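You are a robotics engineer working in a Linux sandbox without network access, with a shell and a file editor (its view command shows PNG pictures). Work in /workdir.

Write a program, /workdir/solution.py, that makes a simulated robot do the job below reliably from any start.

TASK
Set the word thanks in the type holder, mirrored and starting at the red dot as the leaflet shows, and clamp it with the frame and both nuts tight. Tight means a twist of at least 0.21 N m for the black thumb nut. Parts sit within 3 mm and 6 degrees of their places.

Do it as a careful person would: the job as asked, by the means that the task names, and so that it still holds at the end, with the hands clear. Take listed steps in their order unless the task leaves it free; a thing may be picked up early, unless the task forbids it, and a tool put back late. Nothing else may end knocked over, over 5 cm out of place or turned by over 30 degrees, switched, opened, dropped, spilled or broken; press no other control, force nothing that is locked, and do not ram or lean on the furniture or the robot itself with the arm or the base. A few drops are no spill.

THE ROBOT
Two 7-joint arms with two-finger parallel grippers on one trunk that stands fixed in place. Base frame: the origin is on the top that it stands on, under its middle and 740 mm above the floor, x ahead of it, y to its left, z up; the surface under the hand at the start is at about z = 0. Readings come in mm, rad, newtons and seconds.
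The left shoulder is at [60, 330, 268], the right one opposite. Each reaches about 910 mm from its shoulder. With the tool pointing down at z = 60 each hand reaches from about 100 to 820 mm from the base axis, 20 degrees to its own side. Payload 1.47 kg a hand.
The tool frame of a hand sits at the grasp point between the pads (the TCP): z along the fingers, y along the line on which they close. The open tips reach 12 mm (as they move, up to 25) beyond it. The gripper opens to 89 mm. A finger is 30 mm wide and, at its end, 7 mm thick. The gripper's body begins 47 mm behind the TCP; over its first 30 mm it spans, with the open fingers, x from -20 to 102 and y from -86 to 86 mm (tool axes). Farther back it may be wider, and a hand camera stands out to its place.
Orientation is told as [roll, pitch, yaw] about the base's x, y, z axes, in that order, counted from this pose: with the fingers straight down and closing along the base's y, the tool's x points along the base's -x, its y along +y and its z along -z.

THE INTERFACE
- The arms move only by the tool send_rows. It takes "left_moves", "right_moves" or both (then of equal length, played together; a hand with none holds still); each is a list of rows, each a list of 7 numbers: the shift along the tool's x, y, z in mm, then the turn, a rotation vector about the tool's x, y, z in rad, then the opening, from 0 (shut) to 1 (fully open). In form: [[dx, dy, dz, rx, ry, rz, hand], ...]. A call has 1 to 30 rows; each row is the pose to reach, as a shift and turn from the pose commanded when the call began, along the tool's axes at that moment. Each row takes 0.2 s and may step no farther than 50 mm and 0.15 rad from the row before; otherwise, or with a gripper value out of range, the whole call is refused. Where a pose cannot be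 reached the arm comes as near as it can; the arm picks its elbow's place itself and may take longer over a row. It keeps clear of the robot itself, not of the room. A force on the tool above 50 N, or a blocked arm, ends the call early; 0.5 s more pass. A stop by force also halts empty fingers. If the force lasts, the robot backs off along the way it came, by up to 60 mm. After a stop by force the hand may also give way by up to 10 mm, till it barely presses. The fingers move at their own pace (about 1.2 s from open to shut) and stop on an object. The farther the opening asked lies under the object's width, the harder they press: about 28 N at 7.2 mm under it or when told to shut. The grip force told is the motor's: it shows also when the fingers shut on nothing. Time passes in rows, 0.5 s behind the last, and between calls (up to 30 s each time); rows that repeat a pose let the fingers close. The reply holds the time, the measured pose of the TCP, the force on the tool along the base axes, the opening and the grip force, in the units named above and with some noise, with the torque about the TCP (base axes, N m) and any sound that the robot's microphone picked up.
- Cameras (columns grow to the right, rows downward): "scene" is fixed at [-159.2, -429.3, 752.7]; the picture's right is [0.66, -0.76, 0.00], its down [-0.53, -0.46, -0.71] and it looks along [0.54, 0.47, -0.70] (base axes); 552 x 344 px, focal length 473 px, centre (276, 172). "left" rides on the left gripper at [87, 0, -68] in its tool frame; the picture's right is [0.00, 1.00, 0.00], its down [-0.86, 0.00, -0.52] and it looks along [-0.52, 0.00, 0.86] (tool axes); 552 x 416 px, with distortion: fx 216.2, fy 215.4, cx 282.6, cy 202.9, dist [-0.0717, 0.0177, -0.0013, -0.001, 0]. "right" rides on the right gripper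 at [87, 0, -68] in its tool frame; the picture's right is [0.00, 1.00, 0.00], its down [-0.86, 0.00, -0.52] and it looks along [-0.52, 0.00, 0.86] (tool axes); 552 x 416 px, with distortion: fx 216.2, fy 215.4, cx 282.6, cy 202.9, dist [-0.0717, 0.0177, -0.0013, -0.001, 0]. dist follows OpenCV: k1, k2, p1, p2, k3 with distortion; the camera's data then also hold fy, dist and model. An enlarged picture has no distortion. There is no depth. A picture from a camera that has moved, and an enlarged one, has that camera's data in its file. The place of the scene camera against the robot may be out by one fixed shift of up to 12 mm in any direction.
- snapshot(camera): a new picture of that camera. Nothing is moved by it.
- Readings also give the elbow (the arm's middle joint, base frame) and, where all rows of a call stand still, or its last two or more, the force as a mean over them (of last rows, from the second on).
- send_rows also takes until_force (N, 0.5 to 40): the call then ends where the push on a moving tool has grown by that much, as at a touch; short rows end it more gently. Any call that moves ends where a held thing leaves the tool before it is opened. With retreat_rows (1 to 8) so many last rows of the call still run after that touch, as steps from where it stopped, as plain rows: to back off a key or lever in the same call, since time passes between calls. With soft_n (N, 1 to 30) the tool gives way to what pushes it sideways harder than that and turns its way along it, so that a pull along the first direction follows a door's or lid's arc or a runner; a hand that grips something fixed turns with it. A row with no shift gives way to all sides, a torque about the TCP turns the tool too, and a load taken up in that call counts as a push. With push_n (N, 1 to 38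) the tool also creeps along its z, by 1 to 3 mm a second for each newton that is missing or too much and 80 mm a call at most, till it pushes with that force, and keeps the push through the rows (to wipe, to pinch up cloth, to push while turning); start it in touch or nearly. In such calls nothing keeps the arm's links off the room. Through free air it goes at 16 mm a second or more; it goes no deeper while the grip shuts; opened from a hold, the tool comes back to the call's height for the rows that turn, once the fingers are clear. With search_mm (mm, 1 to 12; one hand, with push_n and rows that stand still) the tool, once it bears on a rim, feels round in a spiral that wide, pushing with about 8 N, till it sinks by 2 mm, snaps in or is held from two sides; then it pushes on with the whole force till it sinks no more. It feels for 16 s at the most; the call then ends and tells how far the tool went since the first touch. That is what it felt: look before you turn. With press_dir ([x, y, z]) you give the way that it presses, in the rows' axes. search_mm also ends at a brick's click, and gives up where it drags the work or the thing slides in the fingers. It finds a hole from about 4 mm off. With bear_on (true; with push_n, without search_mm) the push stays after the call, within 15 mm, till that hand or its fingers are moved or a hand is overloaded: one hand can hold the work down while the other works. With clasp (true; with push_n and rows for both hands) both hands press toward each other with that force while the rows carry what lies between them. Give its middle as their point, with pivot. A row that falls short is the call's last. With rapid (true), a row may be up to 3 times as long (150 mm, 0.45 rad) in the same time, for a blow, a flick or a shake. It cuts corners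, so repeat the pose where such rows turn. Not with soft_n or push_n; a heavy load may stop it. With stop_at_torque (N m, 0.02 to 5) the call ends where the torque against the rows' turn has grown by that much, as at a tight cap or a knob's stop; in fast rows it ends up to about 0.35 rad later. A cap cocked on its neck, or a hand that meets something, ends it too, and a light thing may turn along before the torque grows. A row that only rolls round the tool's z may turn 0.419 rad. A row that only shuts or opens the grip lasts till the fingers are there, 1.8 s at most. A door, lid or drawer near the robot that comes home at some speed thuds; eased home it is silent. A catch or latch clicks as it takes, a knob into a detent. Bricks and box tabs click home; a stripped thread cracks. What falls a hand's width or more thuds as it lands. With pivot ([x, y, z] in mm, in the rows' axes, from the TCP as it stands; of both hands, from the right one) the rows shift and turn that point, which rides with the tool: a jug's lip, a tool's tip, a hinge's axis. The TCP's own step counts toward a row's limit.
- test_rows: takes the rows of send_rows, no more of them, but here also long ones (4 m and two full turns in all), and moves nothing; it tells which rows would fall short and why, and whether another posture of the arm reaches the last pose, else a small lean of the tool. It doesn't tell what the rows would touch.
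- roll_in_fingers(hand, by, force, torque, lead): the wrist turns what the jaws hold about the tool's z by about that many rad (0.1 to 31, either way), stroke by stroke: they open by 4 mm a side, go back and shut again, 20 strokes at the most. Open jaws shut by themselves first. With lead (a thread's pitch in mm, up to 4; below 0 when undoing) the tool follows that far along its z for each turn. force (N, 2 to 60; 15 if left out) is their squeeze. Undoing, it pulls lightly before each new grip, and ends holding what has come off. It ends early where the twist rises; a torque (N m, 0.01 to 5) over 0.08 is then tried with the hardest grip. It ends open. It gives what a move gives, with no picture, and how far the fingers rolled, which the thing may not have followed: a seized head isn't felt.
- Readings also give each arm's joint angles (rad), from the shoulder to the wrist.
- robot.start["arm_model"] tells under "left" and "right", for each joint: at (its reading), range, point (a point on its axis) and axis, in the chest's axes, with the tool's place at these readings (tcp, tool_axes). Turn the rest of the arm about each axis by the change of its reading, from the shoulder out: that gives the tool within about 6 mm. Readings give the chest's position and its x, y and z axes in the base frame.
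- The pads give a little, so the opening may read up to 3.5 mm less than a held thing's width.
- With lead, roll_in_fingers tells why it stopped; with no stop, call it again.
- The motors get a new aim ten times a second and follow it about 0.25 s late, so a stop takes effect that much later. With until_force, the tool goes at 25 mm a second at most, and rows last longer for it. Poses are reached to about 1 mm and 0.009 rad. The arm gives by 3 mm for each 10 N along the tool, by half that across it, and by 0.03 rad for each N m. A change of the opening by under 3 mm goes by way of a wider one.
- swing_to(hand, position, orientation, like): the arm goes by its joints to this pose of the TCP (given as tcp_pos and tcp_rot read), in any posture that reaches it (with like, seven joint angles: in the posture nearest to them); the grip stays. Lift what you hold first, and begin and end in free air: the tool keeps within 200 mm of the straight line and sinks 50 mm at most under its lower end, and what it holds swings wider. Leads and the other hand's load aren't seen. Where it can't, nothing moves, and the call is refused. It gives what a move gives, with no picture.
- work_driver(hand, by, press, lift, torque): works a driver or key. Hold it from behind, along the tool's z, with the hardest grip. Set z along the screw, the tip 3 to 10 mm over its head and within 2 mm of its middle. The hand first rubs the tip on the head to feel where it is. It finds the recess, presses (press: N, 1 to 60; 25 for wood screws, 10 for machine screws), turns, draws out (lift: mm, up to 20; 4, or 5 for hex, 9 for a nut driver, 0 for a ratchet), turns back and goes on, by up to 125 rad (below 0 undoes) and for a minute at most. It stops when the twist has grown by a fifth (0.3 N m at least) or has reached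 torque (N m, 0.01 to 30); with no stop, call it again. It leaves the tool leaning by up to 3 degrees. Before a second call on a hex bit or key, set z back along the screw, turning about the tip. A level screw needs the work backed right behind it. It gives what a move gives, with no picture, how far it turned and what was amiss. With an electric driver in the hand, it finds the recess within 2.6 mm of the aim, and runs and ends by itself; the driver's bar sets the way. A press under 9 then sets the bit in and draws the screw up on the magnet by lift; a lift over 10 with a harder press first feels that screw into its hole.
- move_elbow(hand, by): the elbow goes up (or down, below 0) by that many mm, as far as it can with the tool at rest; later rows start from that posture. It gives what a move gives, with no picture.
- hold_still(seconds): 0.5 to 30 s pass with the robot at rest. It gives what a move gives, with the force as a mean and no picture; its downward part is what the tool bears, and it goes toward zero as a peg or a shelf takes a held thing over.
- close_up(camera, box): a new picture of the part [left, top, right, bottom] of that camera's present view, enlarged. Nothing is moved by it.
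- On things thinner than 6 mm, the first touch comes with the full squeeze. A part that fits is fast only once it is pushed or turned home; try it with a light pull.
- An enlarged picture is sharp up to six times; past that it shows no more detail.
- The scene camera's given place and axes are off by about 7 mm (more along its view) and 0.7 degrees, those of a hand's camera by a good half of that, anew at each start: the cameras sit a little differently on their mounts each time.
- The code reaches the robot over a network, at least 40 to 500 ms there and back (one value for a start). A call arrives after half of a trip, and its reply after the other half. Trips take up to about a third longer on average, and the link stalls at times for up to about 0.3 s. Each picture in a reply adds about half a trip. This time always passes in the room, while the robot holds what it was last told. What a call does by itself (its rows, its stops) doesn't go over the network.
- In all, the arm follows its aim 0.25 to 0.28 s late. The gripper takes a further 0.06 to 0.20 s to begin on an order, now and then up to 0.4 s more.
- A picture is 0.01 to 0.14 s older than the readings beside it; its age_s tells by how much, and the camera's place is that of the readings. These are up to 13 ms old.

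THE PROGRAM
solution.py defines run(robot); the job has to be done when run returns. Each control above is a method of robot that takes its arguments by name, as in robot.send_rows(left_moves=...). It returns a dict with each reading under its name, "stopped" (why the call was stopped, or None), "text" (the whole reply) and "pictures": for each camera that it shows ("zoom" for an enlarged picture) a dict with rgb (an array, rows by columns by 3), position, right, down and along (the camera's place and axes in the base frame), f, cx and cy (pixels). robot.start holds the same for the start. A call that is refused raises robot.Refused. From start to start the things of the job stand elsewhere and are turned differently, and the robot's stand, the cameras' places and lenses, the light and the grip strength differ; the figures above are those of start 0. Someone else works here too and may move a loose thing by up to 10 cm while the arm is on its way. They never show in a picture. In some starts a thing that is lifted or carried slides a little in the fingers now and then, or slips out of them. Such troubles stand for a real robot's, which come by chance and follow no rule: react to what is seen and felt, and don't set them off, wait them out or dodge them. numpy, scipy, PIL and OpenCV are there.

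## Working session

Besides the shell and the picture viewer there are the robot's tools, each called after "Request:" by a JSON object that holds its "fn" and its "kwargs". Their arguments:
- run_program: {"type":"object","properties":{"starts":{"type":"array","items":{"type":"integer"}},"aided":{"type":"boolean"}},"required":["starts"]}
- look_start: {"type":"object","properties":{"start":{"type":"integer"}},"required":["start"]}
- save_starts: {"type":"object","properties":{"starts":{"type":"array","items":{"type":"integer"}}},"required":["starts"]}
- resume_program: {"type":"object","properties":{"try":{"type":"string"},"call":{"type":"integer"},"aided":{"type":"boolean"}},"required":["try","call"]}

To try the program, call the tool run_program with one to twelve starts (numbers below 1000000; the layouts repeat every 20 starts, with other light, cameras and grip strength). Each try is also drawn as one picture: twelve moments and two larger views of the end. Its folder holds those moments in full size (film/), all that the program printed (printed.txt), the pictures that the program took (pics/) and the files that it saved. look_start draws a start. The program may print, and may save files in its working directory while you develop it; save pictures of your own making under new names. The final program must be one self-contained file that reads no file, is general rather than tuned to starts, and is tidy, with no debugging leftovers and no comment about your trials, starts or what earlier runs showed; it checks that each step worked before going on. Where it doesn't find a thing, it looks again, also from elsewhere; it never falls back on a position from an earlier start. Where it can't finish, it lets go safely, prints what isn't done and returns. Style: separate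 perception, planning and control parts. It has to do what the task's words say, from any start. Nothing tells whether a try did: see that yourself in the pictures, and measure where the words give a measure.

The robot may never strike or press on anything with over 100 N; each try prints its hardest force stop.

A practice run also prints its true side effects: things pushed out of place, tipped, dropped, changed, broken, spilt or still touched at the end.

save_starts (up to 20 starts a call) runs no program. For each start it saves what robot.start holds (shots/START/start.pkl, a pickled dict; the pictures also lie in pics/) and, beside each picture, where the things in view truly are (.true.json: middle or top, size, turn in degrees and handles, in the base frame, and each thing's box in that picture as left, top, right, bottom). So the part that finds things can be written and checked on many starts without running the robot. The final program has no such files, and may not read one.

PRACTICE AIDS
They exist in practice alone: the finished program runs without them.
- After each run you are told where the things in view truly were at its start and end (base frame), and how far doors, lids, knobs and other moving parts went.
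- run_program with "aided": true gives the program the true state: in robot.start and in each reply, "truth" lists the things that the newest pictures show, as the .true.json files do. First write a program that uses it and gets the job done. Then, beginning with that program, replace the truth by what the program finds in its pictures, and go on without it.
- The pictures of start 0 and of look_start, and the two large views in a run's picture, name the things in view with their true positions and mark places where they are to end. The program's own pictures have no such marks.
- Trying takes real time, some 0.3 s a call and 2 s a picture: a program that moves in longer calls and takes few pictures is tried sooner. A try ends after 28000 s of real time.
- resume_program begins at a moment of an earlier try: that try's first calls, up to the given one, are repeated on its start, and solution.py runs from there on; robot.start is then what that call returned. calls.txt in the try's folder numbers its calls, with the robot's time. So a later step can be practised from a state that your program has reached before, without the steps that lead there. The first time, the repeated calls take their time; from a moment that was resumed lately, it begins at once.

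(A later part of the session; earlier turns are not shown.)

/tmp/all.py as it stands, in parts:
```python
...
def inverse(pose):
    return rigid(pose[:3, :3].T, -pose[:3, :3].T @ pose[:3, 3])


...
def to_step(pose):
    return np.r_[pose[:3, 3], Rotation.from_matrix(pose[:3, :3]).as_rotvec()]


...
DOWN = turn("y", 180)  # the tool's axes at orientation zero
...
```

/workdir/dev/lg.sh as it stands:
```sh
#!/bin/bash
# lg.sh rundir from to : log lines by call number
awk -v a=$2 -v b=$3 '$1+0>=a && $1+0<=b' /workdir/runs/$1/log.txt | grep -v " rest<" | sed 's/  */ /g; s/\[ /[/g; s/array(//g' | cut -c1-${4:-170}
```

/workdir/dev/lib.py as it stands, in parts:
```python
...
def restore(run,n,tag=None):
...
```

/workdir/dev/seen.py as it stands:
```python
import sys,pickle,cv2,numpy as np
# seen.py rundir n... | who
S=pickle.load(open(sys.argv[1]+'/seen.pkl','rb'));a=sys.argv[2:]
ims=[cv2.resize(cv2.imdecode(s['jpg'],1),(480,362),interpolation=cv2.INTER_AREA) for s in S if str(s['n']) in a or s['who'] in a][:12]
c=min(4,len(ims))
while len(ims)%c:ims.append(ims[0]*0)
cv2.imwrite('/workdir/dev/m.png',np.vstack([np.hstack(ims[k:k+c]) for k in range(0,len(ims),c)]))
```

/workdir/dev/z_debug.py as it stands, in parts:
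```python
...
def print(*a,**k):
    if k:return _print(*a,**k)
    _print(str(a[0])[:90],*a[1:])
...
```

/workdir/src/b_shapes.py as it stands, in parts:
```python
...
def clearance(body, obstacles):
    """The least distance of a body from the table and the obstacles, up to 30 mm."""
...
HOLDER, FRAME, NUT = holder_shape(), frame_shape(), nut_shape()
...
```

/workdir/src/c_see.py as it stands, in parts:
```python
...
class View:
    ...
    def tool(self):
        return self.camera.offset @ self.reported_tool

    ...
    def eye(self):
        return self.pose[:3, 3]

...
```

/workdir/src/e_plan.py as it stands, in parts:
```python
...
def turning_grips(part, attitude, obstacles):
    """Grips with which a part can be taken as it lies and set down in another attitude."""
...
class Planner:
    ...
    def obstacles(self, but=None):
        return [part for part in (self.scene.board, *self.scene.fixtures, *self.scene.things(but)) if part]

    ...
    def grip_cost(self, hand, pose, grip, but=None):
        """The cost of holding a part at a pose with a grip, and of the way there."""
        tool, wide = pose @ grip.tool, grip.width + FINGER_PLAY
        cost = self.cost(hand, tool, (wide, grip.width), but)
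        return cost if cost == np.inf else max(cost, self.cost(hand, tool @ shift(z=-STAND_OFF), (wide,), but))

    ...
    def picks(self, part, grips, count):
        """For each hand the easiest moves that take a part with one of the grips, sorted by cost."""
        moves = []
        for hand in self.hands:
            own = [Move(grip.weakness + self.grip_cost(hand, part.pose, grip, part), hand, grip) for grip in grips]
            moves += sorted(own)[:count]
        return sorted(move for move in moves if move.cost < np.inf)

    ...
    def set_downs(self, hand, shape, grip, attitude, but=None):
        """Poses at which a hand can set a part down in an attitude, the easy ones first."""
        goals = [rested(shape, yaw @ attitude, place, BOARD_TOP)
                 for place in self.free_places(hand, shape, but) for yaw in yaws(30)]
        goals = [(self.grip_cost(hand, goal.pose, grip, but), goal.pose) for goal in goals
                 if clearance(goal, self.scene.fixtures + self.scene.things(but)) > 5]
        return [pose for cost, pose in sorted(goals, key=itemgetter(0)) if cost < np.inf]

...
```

```bash
cd /workdir; dev/lg.sh 035_start60 315 478 170 | grep -v "find_small\|survey\|park\|trim"
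```

```text
315 466 follow<travel l [269.5 -159. 70.3] F [-0.2 -0.3 -0.5] Tz 0.02 gap 22.1 20.7 
316 469 follow<travel l [259. -63.8 71.7] F [0.9 0.6 -2.5] Tz 0.0 gap 22.1 20.8 
317 471 follow<travel l [264.8 5.9 101.8] F [1. -0.3 -1.8] Tz -0.02 gap 22.1 21.0 
318 473 follow<travel l [322.1 7. 106.4] F [-0.2 0.2 -1.7] Tz 0.01 gap 22.1 20.7 
320 SEE measure_load letter A 0.95 [-7.1 0.1 40.5 0. 0. -0. ] tilt 0.0 cpu 0.5 ('err', [0.4, 0.1, 0.2]))
321 SEE measure holder 0.83 [-1.1 -1. 0. -0. -0. -0.4] tilt 0.0 cpu 0.1 ('err', [0.2, 0.4, 1. ]))
322 476 move<seat_letter l [321.4 6.3 100.7] F [0.9 -0.5 -2.2] Tz 0.0 gap 22.1 21.2 
323 479 feel<seat_letter l [321.4 7.8 70.8] F [-0.8 -0.3 -1.5] Tz 0.01 gap 22.1 20.7 
324 480 feel<seat_letter l [322.1 4.6 71. ] F [0.2 0.2 -1.5] Tz 0.01 gap 22.1 21.4 
326 483 feel<seat_letter l [322.3 3.7 60.6] F [-0.5 0.2 2.5] Tz -0.02 gap 22.1 20.5 
328 486 feel<seat_letter l [322.2 2.9 60.6] F [1. 1.3 0.9] Tz -0.01 gap 22.1 20.9 
329 487 move<seat_letter l [322.2 3.4 60.6] F [0. -1.6 -0.6] Tz 0.02 gap 22.1 21.2 
330 TRUTH letter a type [323. -4. 37.] yaw -89.0 tilt 0
330 488 set_gap<release l [322.5 3.9 60.6] F [-0.3 -0.5 0.5] Tz -0.01 gap 34.2 0.0 
331 490 move<release l [322.2 4.4 131.7] F [0.6 -1.1 -0.5] Tz -0.02 gap 34.2 0.1 
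333 SEE look_in_seat letter A 0.97 [7.7 0.4 12. 0. -0. -0. ] tilt 0.0 cpu 0.0 ('err', [-0.2, 0.7, -0. ]))
333 PLAN letter N [330.1 -200.4 25.1] right cost 0.59 w 22.0 weak 0.00 tooltilt 0 None cpu 0.6
336 501 travel<approach r [338. -197.2 118.9] F [0. -0.5 -0.8] Tz -0.02 gap 34.6 0.1 [0. 2.8 0.1] 
338 SEE inspect letter N 0.97 [330.1 -203.1 8. -0. 0. 18. ] tilt 0.0 cpu 0.3 ('err', [-0.9, -0.1, 0. ]))
339 504 move<reach_in r [337.6 -199.5 76.8] F [0.3 -0.3 -0.5] Tz -0.03 gap 34.6 0.1 
343 SEE sees letter N 0.97 moved [-0.4 0.1 -0.9]
344 510 feel<reach_in r [338.4 -200.8 48.2] F [0.1 0.4 0.5] Tz -0.01 gap 34.6 0.1 
346 513 set_gap<pick r [339.1 -201.8 48.5] F [-0.2 0.4 -0.2] Tz 0.06 gap 21.7 22.0 
347 514 move<pick r [338.6 -201.8 71.3] F [-0.2 -0.4 -2.3] Tz 0.0 gap 21.7 21.4 
348 520 follow<travel r [349.9 -125.9 94.4] F [0.5 -0.1 -1.9] Tz 0.0 gap 21.7 20.9 
349 522 follow<travel r [341.5 -29.2 115.8] F [-0.3 -0.1 -1.7] Tz 0.02 gap 21.7 20.9 
349 SETBACK inject letter N [43.1 16. 83.9]
350 TRUTH letter n type [413. -25. 28.] yaw 113.0 tilt 147
350 524 follow<travel r [341.7 -29.3 115.9] F [-0.2 0.5 0.1] Tz 0.0 gap 25.7 0.0 
351 525 follow<travel r [341.7 -29.3 115.9] F [0.3 -0.3 -0.3] Tz -0.01 gap 9.2 0.0 
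352 526 follow<travel r [341.7 -29.3 115.9] F [-0.7 -0.4 -0.5] Tz 0.01 gap 9.2 0.0 
352 SETBACK the letter N has slipped out of the fingers
361 SEE measure holder 0.79 [0.7 1. 0. 0. -0. 0.3] tilt 0.1 cpu 0.1 ('err', [1.2, -0.2, 1. ]))
362 SEE measure holder 0.73 [0.6 -2.1 -0. 0. -0. 0.2] tilt 0.0 cpu 0.1 ('err', [-1.9, -0.2, 1. ]))
363 SEE look_in_seat letter N 0.03 [-12.4 -1.6 12. 0. 0. 0.5] tilt 0.0 cpu 0.0
364 SEE look_in_seat letter N 0.09 [-14.3 -2.4 12. 0. 0. 2.2] tilt 0.0 cpu 0.0
365 SEE inspect frame 0.85 [448.6 7.1 18.1 -0. -0. 91.9] tilt 0.0 cpu 0.4 ('err', [1.6, -0.9, -0.4]))
374 PLAN letter N [410.3 -25.9 27.8] right cost 4.00 w 32.0 weak 0.44 tooltilt 24 ([261.3, -192.3, 43.6]), 156) cpu 4.8
376 561 set_gap<approach r [300. -169.9 299.9] F [-0.1 -0.3 -0.7] Tz 0.03 gap 41.7 0.0 
377 564 follow<travel r [368. -96.6 279.8] F [-0.2 0.2 -0.5] Tz -0.02 gap 41.7 0.1 
378 566 follow<travel r [437.9 -23.7 163.5] F [-0.1 0. 1. ] Tz -0.01 gap 41.7 0.0 
379 567 follow<travel r [450.1 -10.2 122. ] F [0.5 1. -0.1] Tz 0.04 gap 41.7 0.0 
381 SEE inspect letter N 0.91 [421.3 -21.3 42.6 126.3 -83.1 -24.7] tilt 147.5 cpu 0.5 ('err', [-0.2, 0.2, 0.3]))
381 PLAN letter N [412.8 -24.8 28.3] right cost 4.00 w 21.0 weak 0.49 tooltilt 3 ([460.3, -201.4, 42.7]), 147) cpu 6.0
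382 576 set_gap<approach r [450.1 -10.1 122.8] F [0.3 0.8 0.3] Tz -0.01 gap 30.4 0.0 
383 579 follow<travel r [441.1 -12.6 138.2] F [-0.9 -0.7 0.3] Tz 0.01 gap 30.4 0.0 
384 582 follow<travel r [428.9 -17.5 125.6] F [0.5 -0.1 0. ] Tz 0.01 gap 30.4 0.1 
385 583 follow<travel r [420.2 -21.2 120.2] F [-0.3 -0.3 -0.6] Tz 0.01 gap 30.4 0.0 
387 SEE inspect letter N 0.90 [421.2 -22. 43. 127. -84. -25.2] tilt 148.3 cpu 0.4 ('err', [-0.2, -0.2, 0.5]))
388 586 move<reach_in r [417.8 -25.4 78.2] F [0.2 0.1 0.4] Tz -0.03 gap 30.4 0.1 
392 SEE sees letter N 0.92 moved [-0.5 -0.9 -1.2]
393 592 feel<reach_in r [416.3 -22.5 51.8] F [0.1 0.6 -1.1] Tz 0.02 gap 30.4 0.0 
397 597 set_gap<pick r [417.1 -23.2 51. ] F [-0.6 -0.8 0.4] Tz 0.0 gap 21.1 20.9 
398 TRUTH letter n type [402. -32. 25.] yaw 117.0 tilt 180
398 599 move<pick r [421. -24.8 105.8] F [0.1 -0.8 -1. ] Tz 0.01 gap 8.5 0.0 
398 SETBACK the letter N has slipped out of the fingers
399 601 move<travel r [421. -25. 105.5] F [0.4 -0.1 -0.6] Tz 0.01 gap 8.5 0.1 stopped in row 1 (right hand): the held thing left the tool
399 SETBACK the right hand's move ended early (stopped in row 1 (right hand): the held thing left the tool; the commanded pose is now the measured one)
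400 604 move<travel r [421.5 -24.3 109.9] F [-0.7 -0.2 -0.5] Tz 0.01 gap 8.5 0.0 
408 SEE measure holder 0.76 [-1. -1.5 -0.1 -0.1 0. -0.1] tilt 0.1 cpu 0.1 ('err', [-0.3, 0.7, 1. ]))
409 SEE measure holder 0.78 [1. 0.1 -0.1 -0. 0. -0.1] tilt 0.0 cpu 0.1 ('err', [1.4, -1.2, 0.9]))
410 SEE look_in_seat letter N 0.04 [-12. -1.3 12. 0. 0. 2.2] tilt 0.0 cpu 0.0
411 SEE look_in_seat letter N 0.16 [-11.7 -3.2 12. -0. -0. 0.1] tilt 0.0 cpu 0.0
412 SEE inspect frame 0.93 [447.3 8.6 18.1 0. 0. 92.2] tilt 0.0 cpu 0.3 ('err', [-0.7, 0.6, -0.4]))
419 PLAN letter N [404.5 -32.7 25. ] left cost 3.01 w 32.0 weak 0.69 tooltilt 30 ([327.3, 187.1, 18.5]), 90) cpu 13.4
421 646 set_gap<approach l [270.1 169.8 299.7] F [-0.3 -0.4 -0.5] Tz 0.01 gap 41.5 0.0 
422 648 follow<travel l [333.8 109.6 308.7] F [0.4 -0.9 0.4] Tz 0.01 gap 41.5 0.0 
423 650 follow<travel l [394.7 28.6 268.3] F [-0.4 0. -0.7] Tz 0.04 gap 41.5 0.1 
424 653 follow<travel l [426.4 -49.1 174.3] F [-0.2 0.1 0.3] Tz 0.03 gap 41.5 0.0 
425 654 follow<travel l [430.3 -81. 113.8] F [0.6 0.2 -0.9] Tz 0.02 gap 41.5 0.0 
427 SEE inspect letter N 0.91 [401.9 -32.2 42. 93.2 154. -0. ] tilt 180.0 cpu 0.6 ('err', [-0.1, -0.2, 0. ]))
428 658 move<reach_in l [417.3 -62.3 77.4] F [-0.8 -0.3 0.9] Tz 0.02 gap 41.5 0.1 
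430 SEE sees letter N 0.91 moved [-0.4 1. -0. ]
431 662 feel<reach_in l [411.1 -48.7 54.5] F [0. 0. 0.5] Tz 0.0 gap 41.5 0.0 
435 666 set_gap<pick l [410.9 -48.7 53.6] F [-0.2 0.1 -0.9] Tz -0.01 gap 32.2 21.3 
436 668 move<pick l [410.3 -48.2 74. ] F [0. -0.5 -1.3] Tz 0.01 gap 32.2 20.4 
437 672 follow<travel l [393.8 -9.4 77.5] F [0. -0.4 -0.8] Tz 0.0 gap 32.2 20.7 
438 674 follow<travel l [375.9 39.9 86.1] F [0.5 -0.2 -0.8] Tz -0.01 gap 32.2 20.3 
439 676 follow<travel l [357.8 91.3 92.8] F [0.8 0.1 -1.9] Tz 0.01 gap 32.2 20.9 
440 679 follow<travel l [338.1 142.7 66.4] F [-0.1 -1. -1.6] Tz -0.02 gap 32.2 21.1 
441 680 right_elbow<follow l [338.4 143.5 68. ] F [-0.5 -0.5 -1.5] Tz -0.01 gap 32.2 21.1 [-0.2 2.1 2.3] 
442 681 right_elbow<follow l [337.6 143.4 67.2] F [-0.2 0. -0.7] Tz 0.01 gap 32.2 20.7 [0. 2.1 2.4] 
443 683 follow<travel l [326.6 175.5 59.5] F [0.2 -0.5 -1.3] Tz 0.01 gap 32.2 20.7 
445 SEE measure_load letter N 0.89 [-12.2 0.2 20.5 -173.6 0. 47.4] tilt 149.4 cpu 0.3 ('err', [0.1, 1. , -2. ]))
446 686 move<set_down l [326.7 175.8 60. ] F [0.3 0.4 -0.9] Tz 0.02 gap 32.2 20.8 
447 687 feel<put_down l [327.1 176. 43. ] F [0.8 -0.6 -2.5] Tz 0.01 gap 32.2 20.5 
448 690 feel<put_down l [327.7 175.3 37.3] F [-0.2 -0.6 0.5] Tz 0.01 gap 32.2 20.6 stopped in row 9 (left hand): touch
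449 TRUTH letter n type [328. 204. 19.] yaw -45.0 tilt 90
449 691 set_gap<release l [327.7 175.4 37.3] F [-0.9 -0.3 0.4] Tz 0.02 gap 44.5 0.0 
450 693 move<release l [327.7 114.3 72.7] F [-0.1 -0.7 -0.2] Tz 0.0 gap 44.5 0.1 
452 SEE inspect letter N 0.89 [327.9 187.1 18.5 -69.4 69.2 69.4] tilt 90.0 cpu 0.4 ('err', [-0.2, 0.1, -0.5]))
452 PLAN letter N [327.8 204.1 18.5] left cost 2.48 w 22.0 weak 0.79 tooltilt 37 ([407.7, 186. , 8. ]), 0) cpu 1.5
453 697 set_gap<approach l [327.7 114.8 72.9] F [0.5 -0.2 0.8] Tz 0.0 gap 31.8 0.1 
454 701 follow<travel l [269. 160.8 106.3] F [-0.5 -0.5 0.7] Tz -0.01 gap 31.8 0.0 
455 703 follow<travel l [254.8 165. 114.9] F [-0.2 0.3 -0.1] Tz -0.01 gap 31.8 0.0 
456 705 follow<travel l [299.9 217.6 113.7] F [0. -0.4 -0.1] Tz 0.02 gap 31.8 0.0 
457 706 right_elbow<follow l [299.1 217. 112.8] F [-0.7 0. 0.2] Tz 0.0 gap 31.8 0.1 [-0.2 3. 1. ] 
458 708 right_elbow<follow l [298.8 217.3 113.3] F [0.5 0.7 0.3] Tz -0.03 gap 31.8 0.0 [-0. 3. 1.] 
459 709 follow<travel l [329.4 270.7 97.9] F [-0.1 -0.1 0.1] Tz 0.02 gap 31.8 0.0 
461 SEE inspect letter N 0.86 [328.3 185.7 18.5 -69.4 69.2 69.4] tilt 90.0 cpu 0.4 ('err', [0.2, -1.3, -0.5]))
462 712 move<reach_in l [328.3 243.7 64.2] F [0.3 0.6 -0.1] Tz -0.02 gap 31.8 0.2 
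464 SEE sees letter N 0.94 moved [-0.3 0.6 0.3]
465 716 feel<reach_in l [327.1 226.6 40.7] F [-0.7 -0.1 0.3] Tz 0.02 gap 31.8 0.1 
471 723 set_gap<pick l [328.9 227.5 42.5] F [0.8 -0.4 0.2] Tz 0.01 gap 21.8 20.8 
472 TRUTH letter n type [330. 216. 19.] yaw -46.0 tilt 90
472 724 move<pick l [330.2 229.4 65.1] F [-0.2 -0.3 0.8] Tz -0.01 gap 21.8 0.7 
473 726 follow<travel l [330.2 229.3 64.9] F [-0.6 -0.1 -0.3] Tz 0.0 gap 9.2 0.1 stopped in row 1 (left hand): the held thing left the tool
473 SETBACK the letter N has slipped out of the fingers
474 728 move<let_go l [329.4 256.1 99.7] F [-0.1 1. -0.4] Tz -0.03 gap 9.2 0.2 
475 730 follow<travel l [311.4 400.7 164.6] F [-0.5 -0.5 -0.5] Tz 0.0 gap 9.2 0.1 
476 732 follow<travel l [220.6 519.1 219.4] F [1.3 1.1 0.2] Tz 0.0 gap 9.2 0.1 
477 734 right_elbow<follow l [217.4 518.1 219.8] F [-0.4 0.4 -0.3] Tz 0.01 gap 9.2 0.1 [-0. 2.7 0.5] 
```

```bash
cd /workdir; cat dev/slips.py; python3 dev/slips.py 021 022 023 024 025 031 032 033 034 035 2>&1 | tail -70 | cut -c1-200
```

```text
import glob,re,sys,numpy as np
n=0
for d in sorted(sum((glob.glob('/workdir/runs/'+p+'*') for p in sys.argv[1:]),[])):
    try:L=open(d+'/log.txt').read().split('\n')
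    except:continue
    inj=False
    for l in L:
        w=l.split();m=re.match(r'(\d+) (\d+) (\S+) [lr] \[([^\]]*)\]',l)
        if m:
            last=(int(m[2]),m[3],np.array(m[4].split(),float))
            if m[3]=='set_gap<pick':pk=last;inj=False;n+=1
        if 'inject' in l:inj=True
        if ('has slipped' in l or 'not sit in the f' in l) and not inj:print(d.split('/')[-1],w[0],w[4] if w[3]=='letter' else w[3],'slip' if 'slipped' in l else 'SIT','dt',last[0]-pk[0],last[1],'dist %d z %d'%(np.linalg.norm((last[2]-pk[2])[:2]),last[2][2]-pk[2][2]))
print(n,'picks')
025_start52 77 H slip dt 6 follow<travel dist 0 z 22
025_start52 287 S slip dt 8 follow<travel dist 43 z 30
025_start52 429 nut slip dt 7 follow<travel dist 90 z 22
025_start55 133 A slip dt 9 follow<travel dist 77 z 21
025_start55 166 A slip dt 1 follow<move dist 1 z 21
025_start59 127 H slip dt 2 follow<move dist 21 z 50
025_start59 387 K slip dt 9 follow<travel dist 93 z 24
031_start98 110 H slip dt 8 follow<travel dist 79 z 32
031_start98 714 frame slip dt 8 follow<travel dist 136 z 51
032_start45 538 nut SIT dt 55 rest<look dist 339 z 51
032_start60 175 H slip dt 7 follow<travel dist 70 z 66
032_start60 429 N slip dt 1 move<pick dist 1 z 20
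032_start63 169 N slip dt 8 follow<travel dist 28 z 51
032_start63 248 H slip dt 13 follow<travel dist 55 z 41
032_start63 395 N slip dt 2 move<pick dist 0 z 21
032_start66 133 H slip dt 5 follow<travel dist 1 z 22
032_start66 335 H slip dt 7 follow<travel dist 19 z 33
032_start66 443 A slip dt 5 follow<travel dist 65 z 34
032_start66 546 A slip dt 1 move<pick dist 0 z 24
032_start71 350 A slip dt 12 follow<travel dist 127 z 60
032_start72 365 N slip dt 8 follow<travel dist 79 z 60
032_start72 590 K slip dt 19 follow<travel dist 299 z 23
032_start72 678 S slip dt 7 follow<travel dist 66 z 22
032_start77 281 H slip dt 6 follow<travel dist 0 z 21
032_start77 770 frame slip dt 3 move<pick dist 0 z 55
033_start82 51 T slip dt 10 follow<travel dist 120 z 21
033_start82 87 T slip dt 6 follow<travel dist 58 z 23
033_start82 255 K slip dt 5 follow<travel dist 0 z 22
033_start82 452 nut SIT dt 8 rest<look dist 118 z 59
035_start60 134 H slip dt 5 follow<travel dist 63 z 20
035_start60 398 N slip dt 2 move<pick dist 4 z 54
035_start60 473 N slip dt 3 follow<travel dist 2 z 22
035_start71 52 T slip dt 6 follow<travel dist 78 z 22
035_start71 194 H slip dt 4 follow<travel dist 0 z 22
035_start71 360 K slip dt 7 follow<travel dist 76 z 30
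035_start71 544 S slip dt 8 follow<travel dist 176 z 43
035_start71 641 frame slip dt 7 follow<travel dist 54 z 29
035_start71 670 frame slip dt 1 move<pick dist 18 z 17
035_start71 807 frame slip dt 4 follow<travel dist 33 z 64
035_start77 50 T slip dt 1 move<pick dist 0 z 22
035_start77 515 S slip dt 1 move<pick dist 0 z 21
035_start77 547 S slip dt 6 follow<travel dist 71 z 23
710 picks
```

```bash
cd /workdir; for s in 61 63 68 62; do echo == $s; awk '/inject frame/{f=1} f' runs/035_start$s/log.txt | grep "TRUTH\|frame" | grep -v look_in_seat | sed 's/  */ /g; s/\[ /[/g; s/array(//g' | cut -c1-150 | head -22; done
```

```text
== 61
525 SETBACK inject frame [9.1 -20.9 72.1]
526 TRUTH blue clamp frame [306. -34. 41.] yaw -92.0 tilt 67
528 SETBACK the frame has slipped out of the fingers
541 SEE inspect frame 0.09 [280.8 -46. 34.8 8.8 -3.1 87.2] tilt 8.5 cpu 2.8
542 SEE inspect frame 0.07 [279.2 -43.2 22.9 1.9 5.6 87.9] tilt 5.3 cpu 2.5
543 SEE inspect frame 0.09 [280.8 -46. 35.3 9. -3. 87.2] tilt 8.6 cpu 2.2
544 SEE inspect frame 0.07 [279.6 -43. 27.9 -1.3 7. 88. ] tilt 6.4 cpu 2.3
545 SEE inspect frame 0.27 [305.2 -41. 39.7 49.1 47.6 79.2] tilt 62.3 cpu 2.6 ('err', [1.4, -7. , -0.2]))
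546 SEE inspect frame 0.03 [288.7 -93.7 16.7 -36.7 -32.9 84.8] tilt 44.6 cpu 2.7
559 SEE inspect frame 0.25 [293.4 -45.5 20.9 -15.9 -11.7 86.2] tilt 17.9 cpu 2.5
560 SEE inspect frame -0.04 [289.6 -38.8 26. -1.7 -7. 90.7] tilt 6.4 cpu 2.8
561 SEE inspect frame 0.26 [292.6 -45.4 20.3 -15.4 -12.1 87. ] tilt 17.7 cpu 2.8
562 SEE inspect frame -0.05 [290.7 -56.4 25.2 -6.9 -19.4 90. ] tilt 18.5 cpu 2.5
575 SEE inspect frame -0.05 [283.9 -64.7 49.1 -5.9 14.4 89.3] tilt 14.0 cpu 3.3
576 SEE inspect frame 0.04 [284.6 -39.5 20.2 -8.4 -5.9 87.6] tilt 9.3 cpu 3.0
577 SEE inspect frame -0.05 [283.4 -64.8 48.4 0.8 20.9 87.9] tilt 18.9 cpu 3.1
578 SEE inspect frame -0.01 [285. -46.2 45. -22.3 -1.8 90.4] tilt 20.1 cpu 2.7
591 SEE inspect frame 0.87 [302.7 -33.7 40.7 53.2 51.6 77.1] tilt 67.7 cpu 3.4 ('err', [-1. , 0.2, 0.6]))
593 SETBACK no hand can reach the frame where it is
604 SEE inspect frame 0.09 [280.9 -46. 35.4 8.9 -3.1 87.2] tilt 8.5 cpu 3.0
605 SEE inspect frame 0.10 [278.6 -42.6 67.1 26.8 27. 85.1] tilt 34.4 cpu 3.1
606 SEE inspect frame 0.09 [280.9 -46. 35.6 8.9 -3.1 87.2] tilt 8.5 cpu 3.0
== 63
590 SETBACK inject frame [-3.3 21.7 70.1]
591 TRUTH blue clamp frame [249. -7. 41.] yaw -90.0 tilt 66
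593 SETBACK the frame has slipped out of the fingers
608 SEE inspect frame 0.21 [233.1 -12.4 15.9 -9.8 -15.1 89.7] tilt 16.2 cpu 2.7
609 SEE inspect frame -0.01 [225.5 -5. 25. 0.7 -0.9 90.1] tilt 1.1 cpu 3.3
610 SEE inspect frame -0.01 [231.3 -12.7 23.4 3.6 -3.2 90.1] tilt 4.4 cpu 3.1
611 SEE inspect frame -0.05 [234. -3.1 23. -5.2 1.6 94.2] tilt 4.9 cpu 3.0
612 SEE inspect frame 0.11 [231.7 -12.3 17.9 -9.8 -13.2 87.6] tilt 14.9 cpu 3.0
613 SEE inspect frame 0.01 [228.9 -6.6 27.6 2.6 -2.7 90.2] tilt 3.3 cpu 2.8
626 SEE inspect frame -0.07 [223.3 -10.1 20.2 -2.3 -2. 90.3] tilt 2.7 cpu 3.0
627 SEE inspect frame 0.38 [244.1 -6.7 47.9 48.6 44.6 85.1] tilt 59.3 cpu 2.6 ('err', [-2.7, 0.3, 8.2]))
628 SEE inspect frame -0.01 [226.8 -15.1 37. 4. -32.1 76. ] tilt 30.0 cpu 2.5
629 SEE inspect frame -0.02 [226.7 -1.2 45.3 -26.7 3.2 97.2] tilt 23.7 cpu 2.3
630 SEE inspect frame 0.30 [242.7 -6.4 20.2 41.3 56.5 76. ] tilt 64.2 cpu 2.4 ('err', [-4. , 0.9, -19.7]))
631 SEE inspect frame 0.79 [247.6 -6.7 41.2 51.2 50.2 79.4] tilt 65.2 cpu 2.4 ('err', [0.9, 0.3, 1.2]))
633 SETBACK no hand can reach the frame where it is
644 SEE inspect frame 0.45 [248.7 -9.1 42.2 47.2 50.4 78. ] tilt 63.1 cpu 2.4 ('err', [1.9, -2.1, 2.3]))
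645 SEE inspect frame 0.91 [247. -7.1 41.3 52.4 51.5 78.8] tilt 66.8 cpu 2.6 ('err', [0.3, -0.2, 1.2]))
647 SETBACK no hand can reach the frame where it is
658 SEE inspect frame 0.12 [240.2 -10.9 49.9 10.9 30. 86.1] tilt 28.9 cpu 2.3 ('err', [-7.7, -3.4, 11. ]))
659 SEE inspect frame 0.04 [228.2 -5.8 46.8 -20.2 -5.8 86. ] tilt 19.1 cpu 2.2
660 SEE inspect frame 0.01 [222.4 -12.7 16.6 -16.5 -10.1 91. ] tilt 17.4 cpu 2.2
== 68
496 SETBACK inject frame [-14.7 -15. 72.2]
497 TRUTH blue clamp frame [314. 123. 41.] yaw -62.0 tilt 68
499 SETBACK the frame has slipped out of the fingers
512 SEE inspect frame 0.91 [312.8 121.7 40.6 41.1 68.7 102. ] tilt 67.9 cpu 2.4 ('err', [0.8, -0.2, 0.6]))
514 SETBACK no hand can reach the frame where it is
525 SEE inspect frame 0.66 [313.6 122. 43.2 37.5 66.2 103. ] tilt 64.6 cpu 2.2 ('err', [1.6, 0.1, 3.2]))
527 PLAN frame [315.6 123.1 44.2] left cost 4.82 w 0 weak 0.00 tooltilt 67 ([305.8, 161.2, 43.2]), 65) cpu 0.7
537 SEE inspect frame 0.84 [311.9 121.1 40.5 41.1 67.9 102. ] tilt 67.4 cpu 0.4 ('err', [-0.1, -0.8, 0.4]))
537 SETBACK no hand can reach the frame where it is
556 SEE inspect frame 0.00 [408.3 61.6 39.8 13.1 8.7 12. ] tilt 15.7 cpu 2.2
557 SEE inspect frame 0.03 [420. 54.5 57.2 -33.3 -12.8 21. ] tilt 35.5 cpu 2.5
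558 SEE inspect frame 0.05 [289. 128.1 25.1 -27. -18.7 116.1] tilt 27.3 cpu 2.8
559 SEE inspect frame -0.02 [270.9 106.1 69.4 25.6 37.4 112.2] tilt 38.0 cpu 2.6
560 SEE inspect frame 0.01 [320. 110.2 15.9 46.2 60. 110.4] tilt 62.7 cpu 2.6
561 SEE inspect frame -0.02 [287.6 110.2 58.4 12.3 17.4 114.2] tilt 17.9 cpu 2.3
574 SEE inspect frame 0.01 [393.6 99.3 50.4 22. 6.8 29.1] tilt 22.8 cpu 2.7
575 SEE inspect frame 0.01 [396.1 94.9 45.5 17.3 7.4 19.5] tilt 18.7 cpu 2.5
576 SEE inspect frame -0.10 [292.2 129.7 15.5 16.1 19.6 109. ] tilt 21.6 cpu 2.6
577 SEE inspect frame 0.06 [306.1 130.5 3. -0.1 -4.3 103.4] tilt 3.8 cpu 2.7 ('err', [-8.1, 7.4, -35.5]))
590 SEE inspect frame -0.06 [292.8 184.2 51.1 -45.8 -58. 115.1] tilt 60.3 cpu 2.6
591 SEE inspect frame 0.00 [286.3 164.5 18.9 -0.3 -1.4 118.1] tilt 1.2 cpu 2.3
592 SEE inspect frame 0.80 [313.2 121.8 40.3 40.6 67.5 102.5] tilt 66.8 cpu 2.9 ('err', [1.2, -0.1, 0.2]))
== 62
616 SETBACK inject frame [-12.7 42.5 70.8]
617 TRUTH letter s type [345. 28. 37.] yaw -93.0 tilt 0
617 TRUTH blue clamp frame [397. -13. 17.] yaw -92.0 tilt 9
619 SETBACK the frame has slipped out of the fingers
633 SEE inspect frame 0.76 [395.8 -12.8 14.3 8.8 5.7 88.2] tilt 9.4 cpu 2.9 ('err', [-0.8, 0.1, -0.2]))
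635 SETBACK no hand can reach the frame where it is
646 SEE inspect frame 0.79 [396.7 -14.1 12.7 8.2 5.6 88.2] tilt 9.0 cpu 0.4 ('err', [0.1, -1.1, -1.9]))
648 PLAN frame [397.1 -14.1 15.1] right cost 4.16 w 0 weak 0.00 tooltilt 20 ([388.9, -53.3, 12.7]), 9) cpu 1.3
654 SEE inspect frame 0.77 [396.4 -13.6 14.5 8.3 5.9 88.2] tilt 9.3 cpu 2.7 ('err', [-0.2, -0.7, -0. ]))
661 SEE inspect frame 0.29 [394.4 -72.3 13.4 5.1 4.8 88.3] tilt 6.4 cpu 2.4
675 SEE inspect frame 0.78 [396.9 -13.2 14.7 8.8 6.1 88.3] tilt 9.7 cpu 0.4 ('err', [0.3, -0.2, 0.2]))
677 PLAN frame [397.3 -13.2 17.2] left cost 4.07 w 0 weak 0.00 tooltilt 21 ([389.1, -52.4, 14.7]), 10) cpu 1.3
683 SEE inspect frame 0.68 [395.5 -15.1 14.7 9.7 5.3 88.2] tilt 10.0 cpu 3.3 ('err', [-1.1, -2.2, 0.2]))
687 TRUTH letter n type [342. -11. 37.] yaw 87.0 tilt 0
690 SEE inspect frame 0.21 [393.2 -73.2 15.7 7.5 6.5 87.7] tilt 9.0 cpu 2.6
703 SEE inspect frame 0.60 [395.9 -12.6 14.3 8.2 6.2 87.5] tilt 9.3 cpu 3.3 ('err', [0.3, 1.3, -0.2]))
705 PLAN frame [396.3 -12.7 16.8] right cost 4.08 w 0 weak 0.00 tooltilt 9 ([388.1, -51.9, 14.3]), 9) cpu 1.6
711 SEE inspect frame 0.78 [395.4 -13.8 14.7 7.8 5. 87.8] tilt 8.4 cpu 3.4 ('err', [-0.2, 0.1, 0.1]))
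718 SEE inspect frame 0.35 [391.2 -77.5 20.1 0. -0. 86.6] tilt 0.0 cpu 2.8
731 SEE inspect frame 0.79 [393.7 -15.2 11.1 8.7 7.9 86.6] tilt 10.7 cpu 0.4 ('err', [-0.8, 0.7, -1.4]))
733 SETBACK no hand can reach the frame where it is
744 SEE inspect frame 0.79 [394.2 -16.2 11.3 8.4 8. 86.5] tilt 10.5 cpu 3.1 ('err', [-0.4, -0.3, -1.2]))
```

```bash
cd /workdir; dev/lg.sh 035_start71 608 810 160 | grep -v "find_small\|survey\|park\|trim\|look_in_seat\|measure holder\|right_elbow" | cut -c1-150
```

```text
608 896 follow<travel r [279.4 -105.5 102. ] F [-0.6 0.8 -1. ] Tz -0.01 gap 44.2 26.5 
608 SETBACK inject frame [17. 41.6 72.1]
609 TRUTH blue clamp frame [280. -108. 45.] yaw -7.0 tilt 19
609 896 follow<travel r [279.4 -105.5 102.4] F [0.4 0.1 -0.1] Tz 0.02 gap 47.3 0.1 
610 898 follow<travel r [279.3 -105.5 102.4] F [0.3 -0.5 0. ] Tz 0.03 gap 32.3 0.1 
611 899 follow<travel r [279.3 -105.5 102.4] F [0.1 0.3 -0.1] Tz -0.01 gap 32.3 0.1 
611 SETBACK the frame has slipped out of the fingers
612 901 move<travel r [279.2 -105.3 109.5] F [0.1 -0.2 0.7] Tz 0.04 gap 32.3 0.0 
625 SEE inspect frame 0.93 [279.2 -108.1 42.9 21.1 -19.3 168.7] tilt 19.2 cpu 2.7 ('err', [-0.3, -0.7, 0.3]))
627 PLAN frame [279.7 -108.7 45.3] right cost 0.81 w 44.0 weak 0.30 tooltilt 19 None cpu 0.1
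629 924 set_gap<approach r [290.2 -160.1 300.2] F [-0.2 -0.2 -0.8] Tz -0.01 gap 54.0 0.1 
630 927 travel<approach r [300.9 -130.9 131.9] F [-0.1 1.1 0.1] Tz 0.0 gap 54.0 0.1 [0. 2.7 0.4] 
632 SEE inspect frame 0.96 [279.5 -107.5 43. 21. -19.7 168.6] tilt 19.3 cpu 0.3 ('err', [0. , -0.1, 0.4]))
633 930 move<reach_in r [291. -121.2 92.6] F [-0.1 0.5 0.5] Tz 0.02 gap 54.0 0.0 
635 SEE sees frame 0.94 moved [-0. -0.3 0.1]
636 934 feel<reach_in r [284.5 -113.5 66.3] F [-0.1 0.4 1.2] Tz 0.0 gap 54.0 0.1 
638 936 set_gap<pick r [284.9 -113.5 66.6] F [0.1 -1.5 -0.7] Tz 0.0 gap 43.9 26.9 
639 938 move<pick r [284.4 -113.3 87.8] F [-0.9 0.1 -2. ] Tz -0.01 gap 43.9 27.0 
640 941 follow<travel r [272.2 -88.6 98. ] F [-0.2 0.7 -1.4] Tz 0.0 gap 43.9 26.7 
641 TRUTH blue clamp frame [268. -72. 46.] yaw 44.0 tilt 50
641 943 follow<travel r [261.9 -63.6 96.1] F [0. -1. -0.6] Tz 0.04 gap 31.8 0.0 stopped in row 6 (right hand): the held thing left the tool
641 SETBACK the frame has slipped out of the fingers
642 945 move<let_go r [262.3 -64.1 141.9] F [-0.2 0.1 0.9] Tz -0.02 gap 31.8 0.2 
654 SEE inspect frame 0.78 [266.7 -70.7 43.7 47.6 18.9 41. ] tilt 50.1 cpu 3.2 ('err', [0. , -0.1, -0.7]))
656 PLAN frame [268. -72.1 45.3] right cost 2.16 w 44.0 weak 0.56 tooltilt 50 ([302.9, -169.7, 8. ]), 0) cpu 1.1
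658 976 set_gap<approach r [270.4 -170.1 300.3] F [-0.2 0.1 -0.2] Tz -0.02 gap 54.1 0.2 
659 978 follow<travel r [292.8 -128.3 232.5] F [0.4 -0.3 -0.3] Tz 0.01 gap 54.1 0.0 
660 981 follow<travel r [325.9 -104.1 146.2] F [0.5 -0.4 -0.4] Tz -0.03 gap 54.1 0.0 
661 982 follow<travel r [339.7 -102.8 105.7] F [0.2 -0.7 0.3] Tz -0.04 gap 54.1 0.0 
663 SEE inspect frame 0.95 [267.1 -70.6 45.6 47.3 19.3 41. ] tilt 49.9 cpu 0.5 ('err', [0.4, 0.1, 1.2]))
664 985 move<reach_in r [317. -78.3 80.1] F [-0.3 -0.3 0. ] Tz 0.01 gap 54.1 0.1 
666 SEE sees frame 0.93 moved [-0.8 0.1 -0.5]
667 989 feel<reach_in r [302.6 -63.9 61.6] F [0.4 -1.1 1.9] Tz 0.02 gap 54.1 0.0 
669 992 set_gap<pick r [302.6 -63.8 61.7] F [-0.2 -0.2 0.5] Tz 0.02 gap 44.0 27.3 
670 TRUTH blue clamp frame [276. -84. 36.] yaw 46.0 tilt 61
670 993 move<pick r [315.6 -76.5 78.9] F [-0.1 0.5 1.1] Tz 0.02 gap 31.9 0.0 stopped in row 5 (right hand): the held thing left the tool
670 SETBACK the frame has slipped out of the fingers
671 995 move<let_go r [337.8 -100.7 108.4] F [0.6 -0.6 -0.7] Tz -0.01 gap 31.9 0.1 
672 999 follow<travel r [316.5 -108.5 150.5] F [-0.5 0.5 -0.2] Tz 0.02 gap 31.9 0.1 
673 1001 follow<travel r [297. -127.3 191.8] F [0.2 0.2 -0.2] Tz -0.01 gap 31.9 0.0 
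674 1004 follow<travel r [288.4 -153.1 231.7] F [0.4 -0.7 0. ] Tz 0.02 gap 31.9 0.1 
675 1006 follow<travel r [287.2 -184.5 277.1] F [-0.5 0. -0.1] Tz -0.02 gap 31.9 0.1 
678 1010 follow<travel r [289.1 -200.1 299.9] F [0.4 0.2 0. ] Tz 0.0 gap 32.1 0.1 
690 SEE inspect frame 0.93 [274.4 -83. 37.6 59.4 21. 44.1] tilt 61.3 cpu 3.1 ('err', [-0.1, -0.6, 2.8]))
692 PLAN frame [275.9 -84.6 38.8] right cost 3.12 w 44.0 weak 0.56 tooltilt 61 ([302.9, -169.7, 8. ]), 0) cpu 0.9
694 1033 set_gap<approach r [290.1 -200. 300.3] F [-0.5 0.8 0.3] Tz 0.01 gap 54.2 0.1 
695 1035 follow<travel r [290.9 -179.9 260.2] F [0.2 0.4 0.4] Tz -0.03 gap 54.2 0.0 
696 1038 follow<travel r [296.9 -157.9 214.9] F [1. 0. -0.5] Tz -0.01 gap 54.2 0.1 
697 1040 follow<travel r [309.2 -138.3 171.3] F [0.3 0.2 -0.3] Tz 0.01 gap 54.2 0.0 
698 1042 follow<travel r [329.9 -126.1 127.2] F [0.7 -0.4 -0.1] Tz -0.01 gap 54.2 0.0 
699 1044 follow<travel r [353.1 -121.8 85.7] F [0.4 0.6 -0.2] Tz 0.0 gap 54.2 0.1 
703 SEE inspect frame 0.95 [275.2 -83.1 36.4 59.2 21.2 44. ] tilt 61.2 cpu 0.5 ('err', [0.7, -0.7, 1.6]))
703 PLAN frame [276.7 -84.7 37.6] right cost 4.23 w 0 weak 0.00 tooltilt 65 ([297.4, -116.4, 36.4]), 61) cpu 0.9
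704 1051 set_gap<approach r [352.1 -121. 85.8] F [0.7 0.7 0.8] Tz 0.01 gap 9.9 0.1 
705 1054 follow<travel r [302.1 -156. 107.8] F [0.8 0.3 0. ] Tz 0.02 gap 9.9 0.2 
706 1055 follow<travel r [309.8 -168.7 80.2] F [0.6 -0.3 0.2] Tz 0.01 gap 9.9 0.0 
708 SEE inspect frame 0.88 [274.9 -83.4 36.3 59.4 21.6 44.2] tilt 61.4 cpu 0.5 ('err', [0.4, -0.9, 1.5]))
709 1058 set_gap<drag r [309.4 -168.7 80.2] F [-0.7 -0.8 0.7] Tz 0.0 gap 0.2 21.4 
710 1060 move<drag r [285.4 -110.6 59.3] F [1.1 1. -0.4] Tz -0.02 gap 0.2 21.6 
711 1064 feel<drag r [286. -111.1 45.5] F [-0.1 0.5 -0.6] Tz -0.03 gap 0.2 20.8 
712 1066 press<drag r [307. -143. 37.9] F [-3.1 2.9 4.3] Tz 0.0 gap 0.2 20.8 
713 1068 move<drag r [332.4 -203.3 64.9] F [-0.1 0.3 0.2] Tz 0.04 gap 0.2 21.6 
715 SEE inspect frame 0.83 [276.3 -83.3 37.5 58.6 23.9 45.9] tilt 61.3 cpu 2.9 ('err', [1.9, -0.8, 1.7]))
715 PLAN frame [277.9 -84.8 38.7] right cost 4.23 w 0 weak 0.00 tooltilt 64 ([298.5, -116.5, 37.5]), 61) cpu 0.9
716 1075 set_gap<approach r [332.4 -203. 64.8] F [0.5 -0.8 0.4] Tz -0.01 gap 10.0 0.0 
717 1076 follow<travel r [294.4 -193.9 78.6] F [-1.1 0.2 0.7] Tz 0.01 gap 10.0 0.1 
719 SEE inspect frame 0.95 [275.5 -84.5 37.4 64.3 23.2 43.3] tilt 66.5 cpu 0.4 ('err', [1.2, -2.1, 1.4]))
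720 1080 set_gap<drag r [294.6 -193.9 78.5] F [0.5 0.1 0. ] Tz -0.05 gap 0.0 22.1 
721 1082 move<drag r [264.3 -139.8 53.4] F [1.2 0.2 -0.2] Tz 0.01 gap 0.0 21.6 
722 1085 feel<drag r [264.5 -139.4 42.9] F [-0.4 -0.2 0.9] Tz 0.02 gap 0.0 22.0 stopped in row 13 (right hand): touch
723 1088 press<drag r [285.5 -168.9 42.9] F [-3.5 3.1 4.8] Tz -0.06 gap 0.0 22.2 
724 1089 move<drag r [312.8 -232.5 66.7] F [-0.8 -0.3 1.2] Tz 0.01 gap 0.0 22.0 
726 SEE inspect frame 0.51 [271. -101.6 39. 59.3 15.5 39.9] tilt 59.9 cpu 3.1
726 PLAN frame [272.3 -103.4 40.3] right cost 4.08 w 0 weak 0.00 tooltilt 64 ([293.3, -134.9, 39. ]), 60) cpu 1.1
727 1096 set_gap<approach r [312.8 -232. 66.6] F [-0.4 -0.6 0.1] Tz 0.03 gap 10.0 0.1 
728 1098 follow<travel r [323.2 -169.9 85.7] F [-0.2 0.9 -0.4] Tz 0.03 gap 10.0 0.1 
730 SEE inspect frame 0.88 [274.6 -83.5 36.5 59.2 21.4 44.3] tilt 61.2 cpu 0.5 ('err', [1.2, -1. , 0.7]))
730 PLAN frame [276.2 -85. 37.7] right cost 4.50 w 0 weak 0.00 tooltilt 65 ([296.9, -116.7, 36.5]), 61) cpu 0.9
731 1104 follow<travel r [320.8 -171.1 109.2] F [0.5 0.1 -0.1] Tz 0.01 gap 10.0 0.0 
732 1106 follow<travel r [318.5 -170.6 108.3] F [0.8 0.3 0.8] Tz 0.04 gap 10.0 0.2 
733 1108 follow<travel r [316.7 -170.6 108.2] F [0.2 0.1 0. ] Tz -0.01 gap 10.0 0.1 
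734 1111 follow<travel r [313.2 -171.9 108. ] F [-0.5 0.4 0.2] Tz 0.03 gap 10.0 0.1 
735 1113 follow<travel r [311.5 -171.4 108.8] F [0.6 -0.1 0.1] Tz -0.01 gap 10.0 0.1 
736 1114 follow<travel r [311.5 -171. 79.9] F [-0.6 -0.2 0.1] Tz 0.0 gap 10.0 0.2 
738 SEE inspect frame 0.87 [273.9 -84.8 36. 59.8 21.3 44. ] tilt 61.7 cpu 0.5 ('err', [0.4, -2.4, 0.2]))
739 1117 set_gap<drag r [311.7 -171.2 80. ] F [-0.6 -0.5 0.2] Tz 0.02 gap 0.0 22.2 
740 1119 move<drag r [286.1 -114.3 57.5] F [1.3 0. -0.3] Tz 0.0 gap 0.0 21.8 
741 1123 feel<drag r [286.2 -114.2 44. ] F [0.2 1.9 0.9] Tz -0.01 gap 0.0 21.5 stopped in row 14 (right hand): touch
742 TRUTH blue clamp frame [279. -88. 25.] yaw 44.0 tilt 45
742 1126 press<drag r [308.5 -144.5 38.3] F [-3.5 3.5 6.8] Tz -0.1 gap 0.0 21.5 
743 1127 move<drag r [333.9 -206.1 66.9] F [0.6 0.5 -0.4] Tz -0.01 gap 0.0 21.4 
745 SEE inspect frame 0.28 [289.4 -101.6 30.5 48.6 15.7 40.2] tilt 49.9 cpu 2.8
746 1136 follow<travel r [277.5 -127. 103.9] F [-0.3 0.3 -0.3] Tz 0.02 gap 0.0 22.4 
747 1138 follow<travel r [235.4 -124.2 159.2] F [-0.4 -0.4 -0.9] Tz 0.0 gap 0.0 22.2 
748 1140 follow<travel r [216.4 -140.5 214.5] F [-0.3 -0.1 0.5] Tz 0.0 gap 0.0 21.4 
749 1142 follow<travel r [216.7 -162.3 283.2] F [-0.6 0.5 -0.1] Tz -0.03 gap 0.0 21.4 
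752 1147 follow<travel r [300.6 -170.2 300.8] F [-0.4 -1. 0.8] Tz -0.01 gap 0.0 21.6 
763 SEE inspect frame 0.89 [276.8 -86.7 24.1 42.6 16.8 41.3] tilt 44.7 cpu 3.0 ('err', [-1. , 0. , 0.9]))
765 PLAN frame [278. -88. 25.9] right cost 4.18 w 0 weak 0.00 tooltilt 48 ([299. , -119.9, 24.1]), 45) cpu 1.1
767 1169 set_gap<approach r [300.3 -170.2 300.6] F [-0.3 -0.2 -0.3] Tz 0.0 gap 9.8 0.2 
768 1172 follow<travel r [307.9 -156.8 232.1] F [0.5 -0.3 -0.3] Tz 0.02 gap 9.8 0.1 
769 1174 follow<travel r [318.2 -143.4 152.6] F [-0.5 0.6 0. ] Tz 0.0 gap 9.8 0.0 
770 1176 follow<travel r [321.6 -136. 92.7] F [-0.7 -0.2 -0.2] Tz 0.0 gap 9.8 0.0 
772 SEE inspect frame 0.95 [277.1 -86.8 23.4 41.8 16.5 41.3] tilt 43.9 cpu 0.3 ('err', [-0.7, -0.1, 0.2]))
773 1179 set_gap<drag r [321.4 -136.1 92.9] F [-0.6 1. -0.5] Tz 0.0 gap 0.2 21.2 
774 1181 move<drag r [274.2 -118. 54.3] F [-0.8 -0.2 -0.1] Tz -0.05 gap 0.2 22.3 
775 1184 feel<drag r [274.9 -118.6 41.2] F [0.3 -0.2 -0.6] Tz 0.01 gap 0.2 21.4 
776 1187 press<drag r [295.9 -151.1 34.7] F [-4.1 3.1 4.5] Tz -0.01 gap 0.2 21.6 
777 TRUTH blue clamp frame [301. -114. 11.] yaw 47.0 tilt 0
777 1188 move<drag r [346.1 -168.9 81.2] F [-0.2 0.5 -0.5] Tz -0.02 gap 0.2 21.7 
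779 SEE inspect frame 0.90 [300.8 -114. 8. -0. -0. 47.5] tilt 0.0 cpu 2.3 ('err', [-0.2, -0. , -0.5]))
779 PLAN frame [300.8 -114. 10.5] right cost 4.35 w 0 weak 0.00 tooltilt 20 ([308.6, -153.2, 8. ]), 0) cpu 1.0
780 1194 set_gap<approach r [346.3 -168.6 81.6] F [0.6 0.4 -0.2] Tz -0.01 gap 10.0 0.1 
781 1197 follow<travel r [336.5 -155.8 104.1] F [0.6 -0.9 0.7] Tz -0.04 gap 10.0 0.1 
782 1199 follow<travel r [330.9 -137.3 101. ] F [1.1 -0.5 -0.7] Tz -0.01 gap 10.0 0.1 
783 1202 follow<travel r [328.2 -109.9 104.4] F [-0.3 -0.3 -1. ] Tz -0.03 gap 10.0 0.0 
784 1204 follow<travel r [325.5 -89.6 103.5] F [-0.6 0.7 -0.4] Tz 0.02 gap 10.0 0.0 
786 SEE inspect frame 0.93 [300.9 -114.6 8. -0. -0. 47.4] tilt 0.0 cpu 0.3 ('err', [-0.1, -0.6, -0.5]))
787 1206 set_gap<drag r [325.6 -89.7 103.6] F [0.5 0.1 -0.3] Tz -0.01 gap 0.0 21.8 
788 1208 move<drag r [308.1 -107.8 46.1] F [0.1 -0.9 -0.6] Tz -0.01 gap 0.0 21.8 
789 1212 feel<drag r [309.5 -107. 35.8] F [0.3 -0.6 0.6] Tz -0.04 gap 0.0 21.9 stopped in row 13 (right hand): touch
790 1214 press<drag r [317. -144.3 35.8] F [-1.9 5.1 5.1] Tz 0.03 gap 0.0 21.4 
791 TRUTH blue clamp frame [318. -137. 11.] yaw 49.0 tilt 0
791 1216 move<drag r [333.5 -127.8 99.7] F [0.4 0.3 -0.5] Tz -0.02 gap 0.0 21.9 
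793 SEE inspect frame 0.74 [317.7 -137.6 8. 0.3 0.4 49.4] tilt 0.4 cpu 2.3 ('err', [-0.3, -0.6, -0.5]))
793 PLAN frame [317.7 -137.6 10.5] right cost 1.47 w 44.0 weak 0.30 tooltilt 0 None cpu 0.1
794 1221 set_gap<approach r [333.5 -127.9 99.3] F [0. -0.5 0.5] Tz -0.02 gap 54.0 0.1 
795 1223 move<travel r [333.3 -128.3 107.7] F [0.1 -0.4 0.1] Tz -0.03 gap 54.0 0.1 
796 1224 travel<approach r [318.2 -137.7 110.4] F [-0.2 0.5 0. ] Tz 0.02 gap 54.0 0.1 [0. 2.7 -0.2] 
797 1225 move<travel r [318.4 -137.4 103. ] F [-0.1 -0.7 0.7] Tz 0.01 gap 54.0 0.1 
799 SEE inspect frame 0.80 [317.8 -137.5 8.2 0.2 0. 49.3] tilt 0.2 cpu 0.3 ('err', [-0.2, -0.5, -0.3]))
800 1228 move<reach_in r [318.5 -137.6 60.9] F [-0.2 1. -0.4] Tz 0.0 gap 54.0 0.1 
802 SEE sees frame 0.96 moved [0.1 -0.2 0.1]
803 1232 feel<reach_in r [317.8 -137.9 32.6] F [-0.2 0. -1.1] Tz -0.02 gap 54.0 0.0 
805 1234 set_gap<pick r [317.8 -137.8 32.9] F [-0.1 0.3 -0.1] Tz 0.03 gap 43.9 27.4 
806 1236 move<pick r [317.5 -137.7 55.5] F [0.9 0. -1.1] Tz 0.03 gap 43.9 26.5 
807 1238 follow<travel r [299.4 -109.4 97.4] F [-0.1 0.3 0.4] Tz -0.02 gap 31.9 0.0 stopped in row 6 (right hand): the held thing left the tool
807 SETBACK the frame has slipped out of the fingers
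808 1240 move<let_go r [299.2 -111.1 142.3] F [-0.2 0.6 0.2] Tz -0.03 gap 31.9 0.0 
```

```bash
cd /workdir/dev; cat > t1.py <<'E'
from lib import *
j,S=restore('035_start62',635,'plan');sc,pl=j.scene,j.planner;part=S['part']
print(to_step(part.pose),to_step(inverse(sc.holder.pose)@part.pose),[ (o.shape.name,clearance(part,[o])) for o in pl.obstacles(part)])
G=list(turning_grips(part,np.eye(4),pl.obstacles(part)));print(len(G))
for g in G[::2]:
    print(g.width,round(g.weakness,2),to_step(g.tool@DOWN),[round(pl.grip_cost(h,part.pose,g,part),2) for h in j.hands])
for m in pl.picks(part,G,3):
    print(m.cost,m.hand.side,len(pl.set_downs(m.hand,FRAME,m.grip,np.eye(4),part)))
E
python3 t1.py; python3 seen.py ../runs/035_start62 633 654 661 2>&1 | tail -3
```

```text
[395.79 -12.84  14.35   0.15   0.1    1.54] [-14.78  53.5    6.33  -0.05  -0.25  -3.11] [('board', np.float64(-0.9295758394429043)), ('stand', np.float64(7.082704216245609)), ('surroundings', np.float64(-1.9946699810377027)), ('holder', np.float64(0.28816253603002906)), ('nut', np.float64(7.082704216245609)), ('nut', np.float64(7.082704216245609))]
0
```

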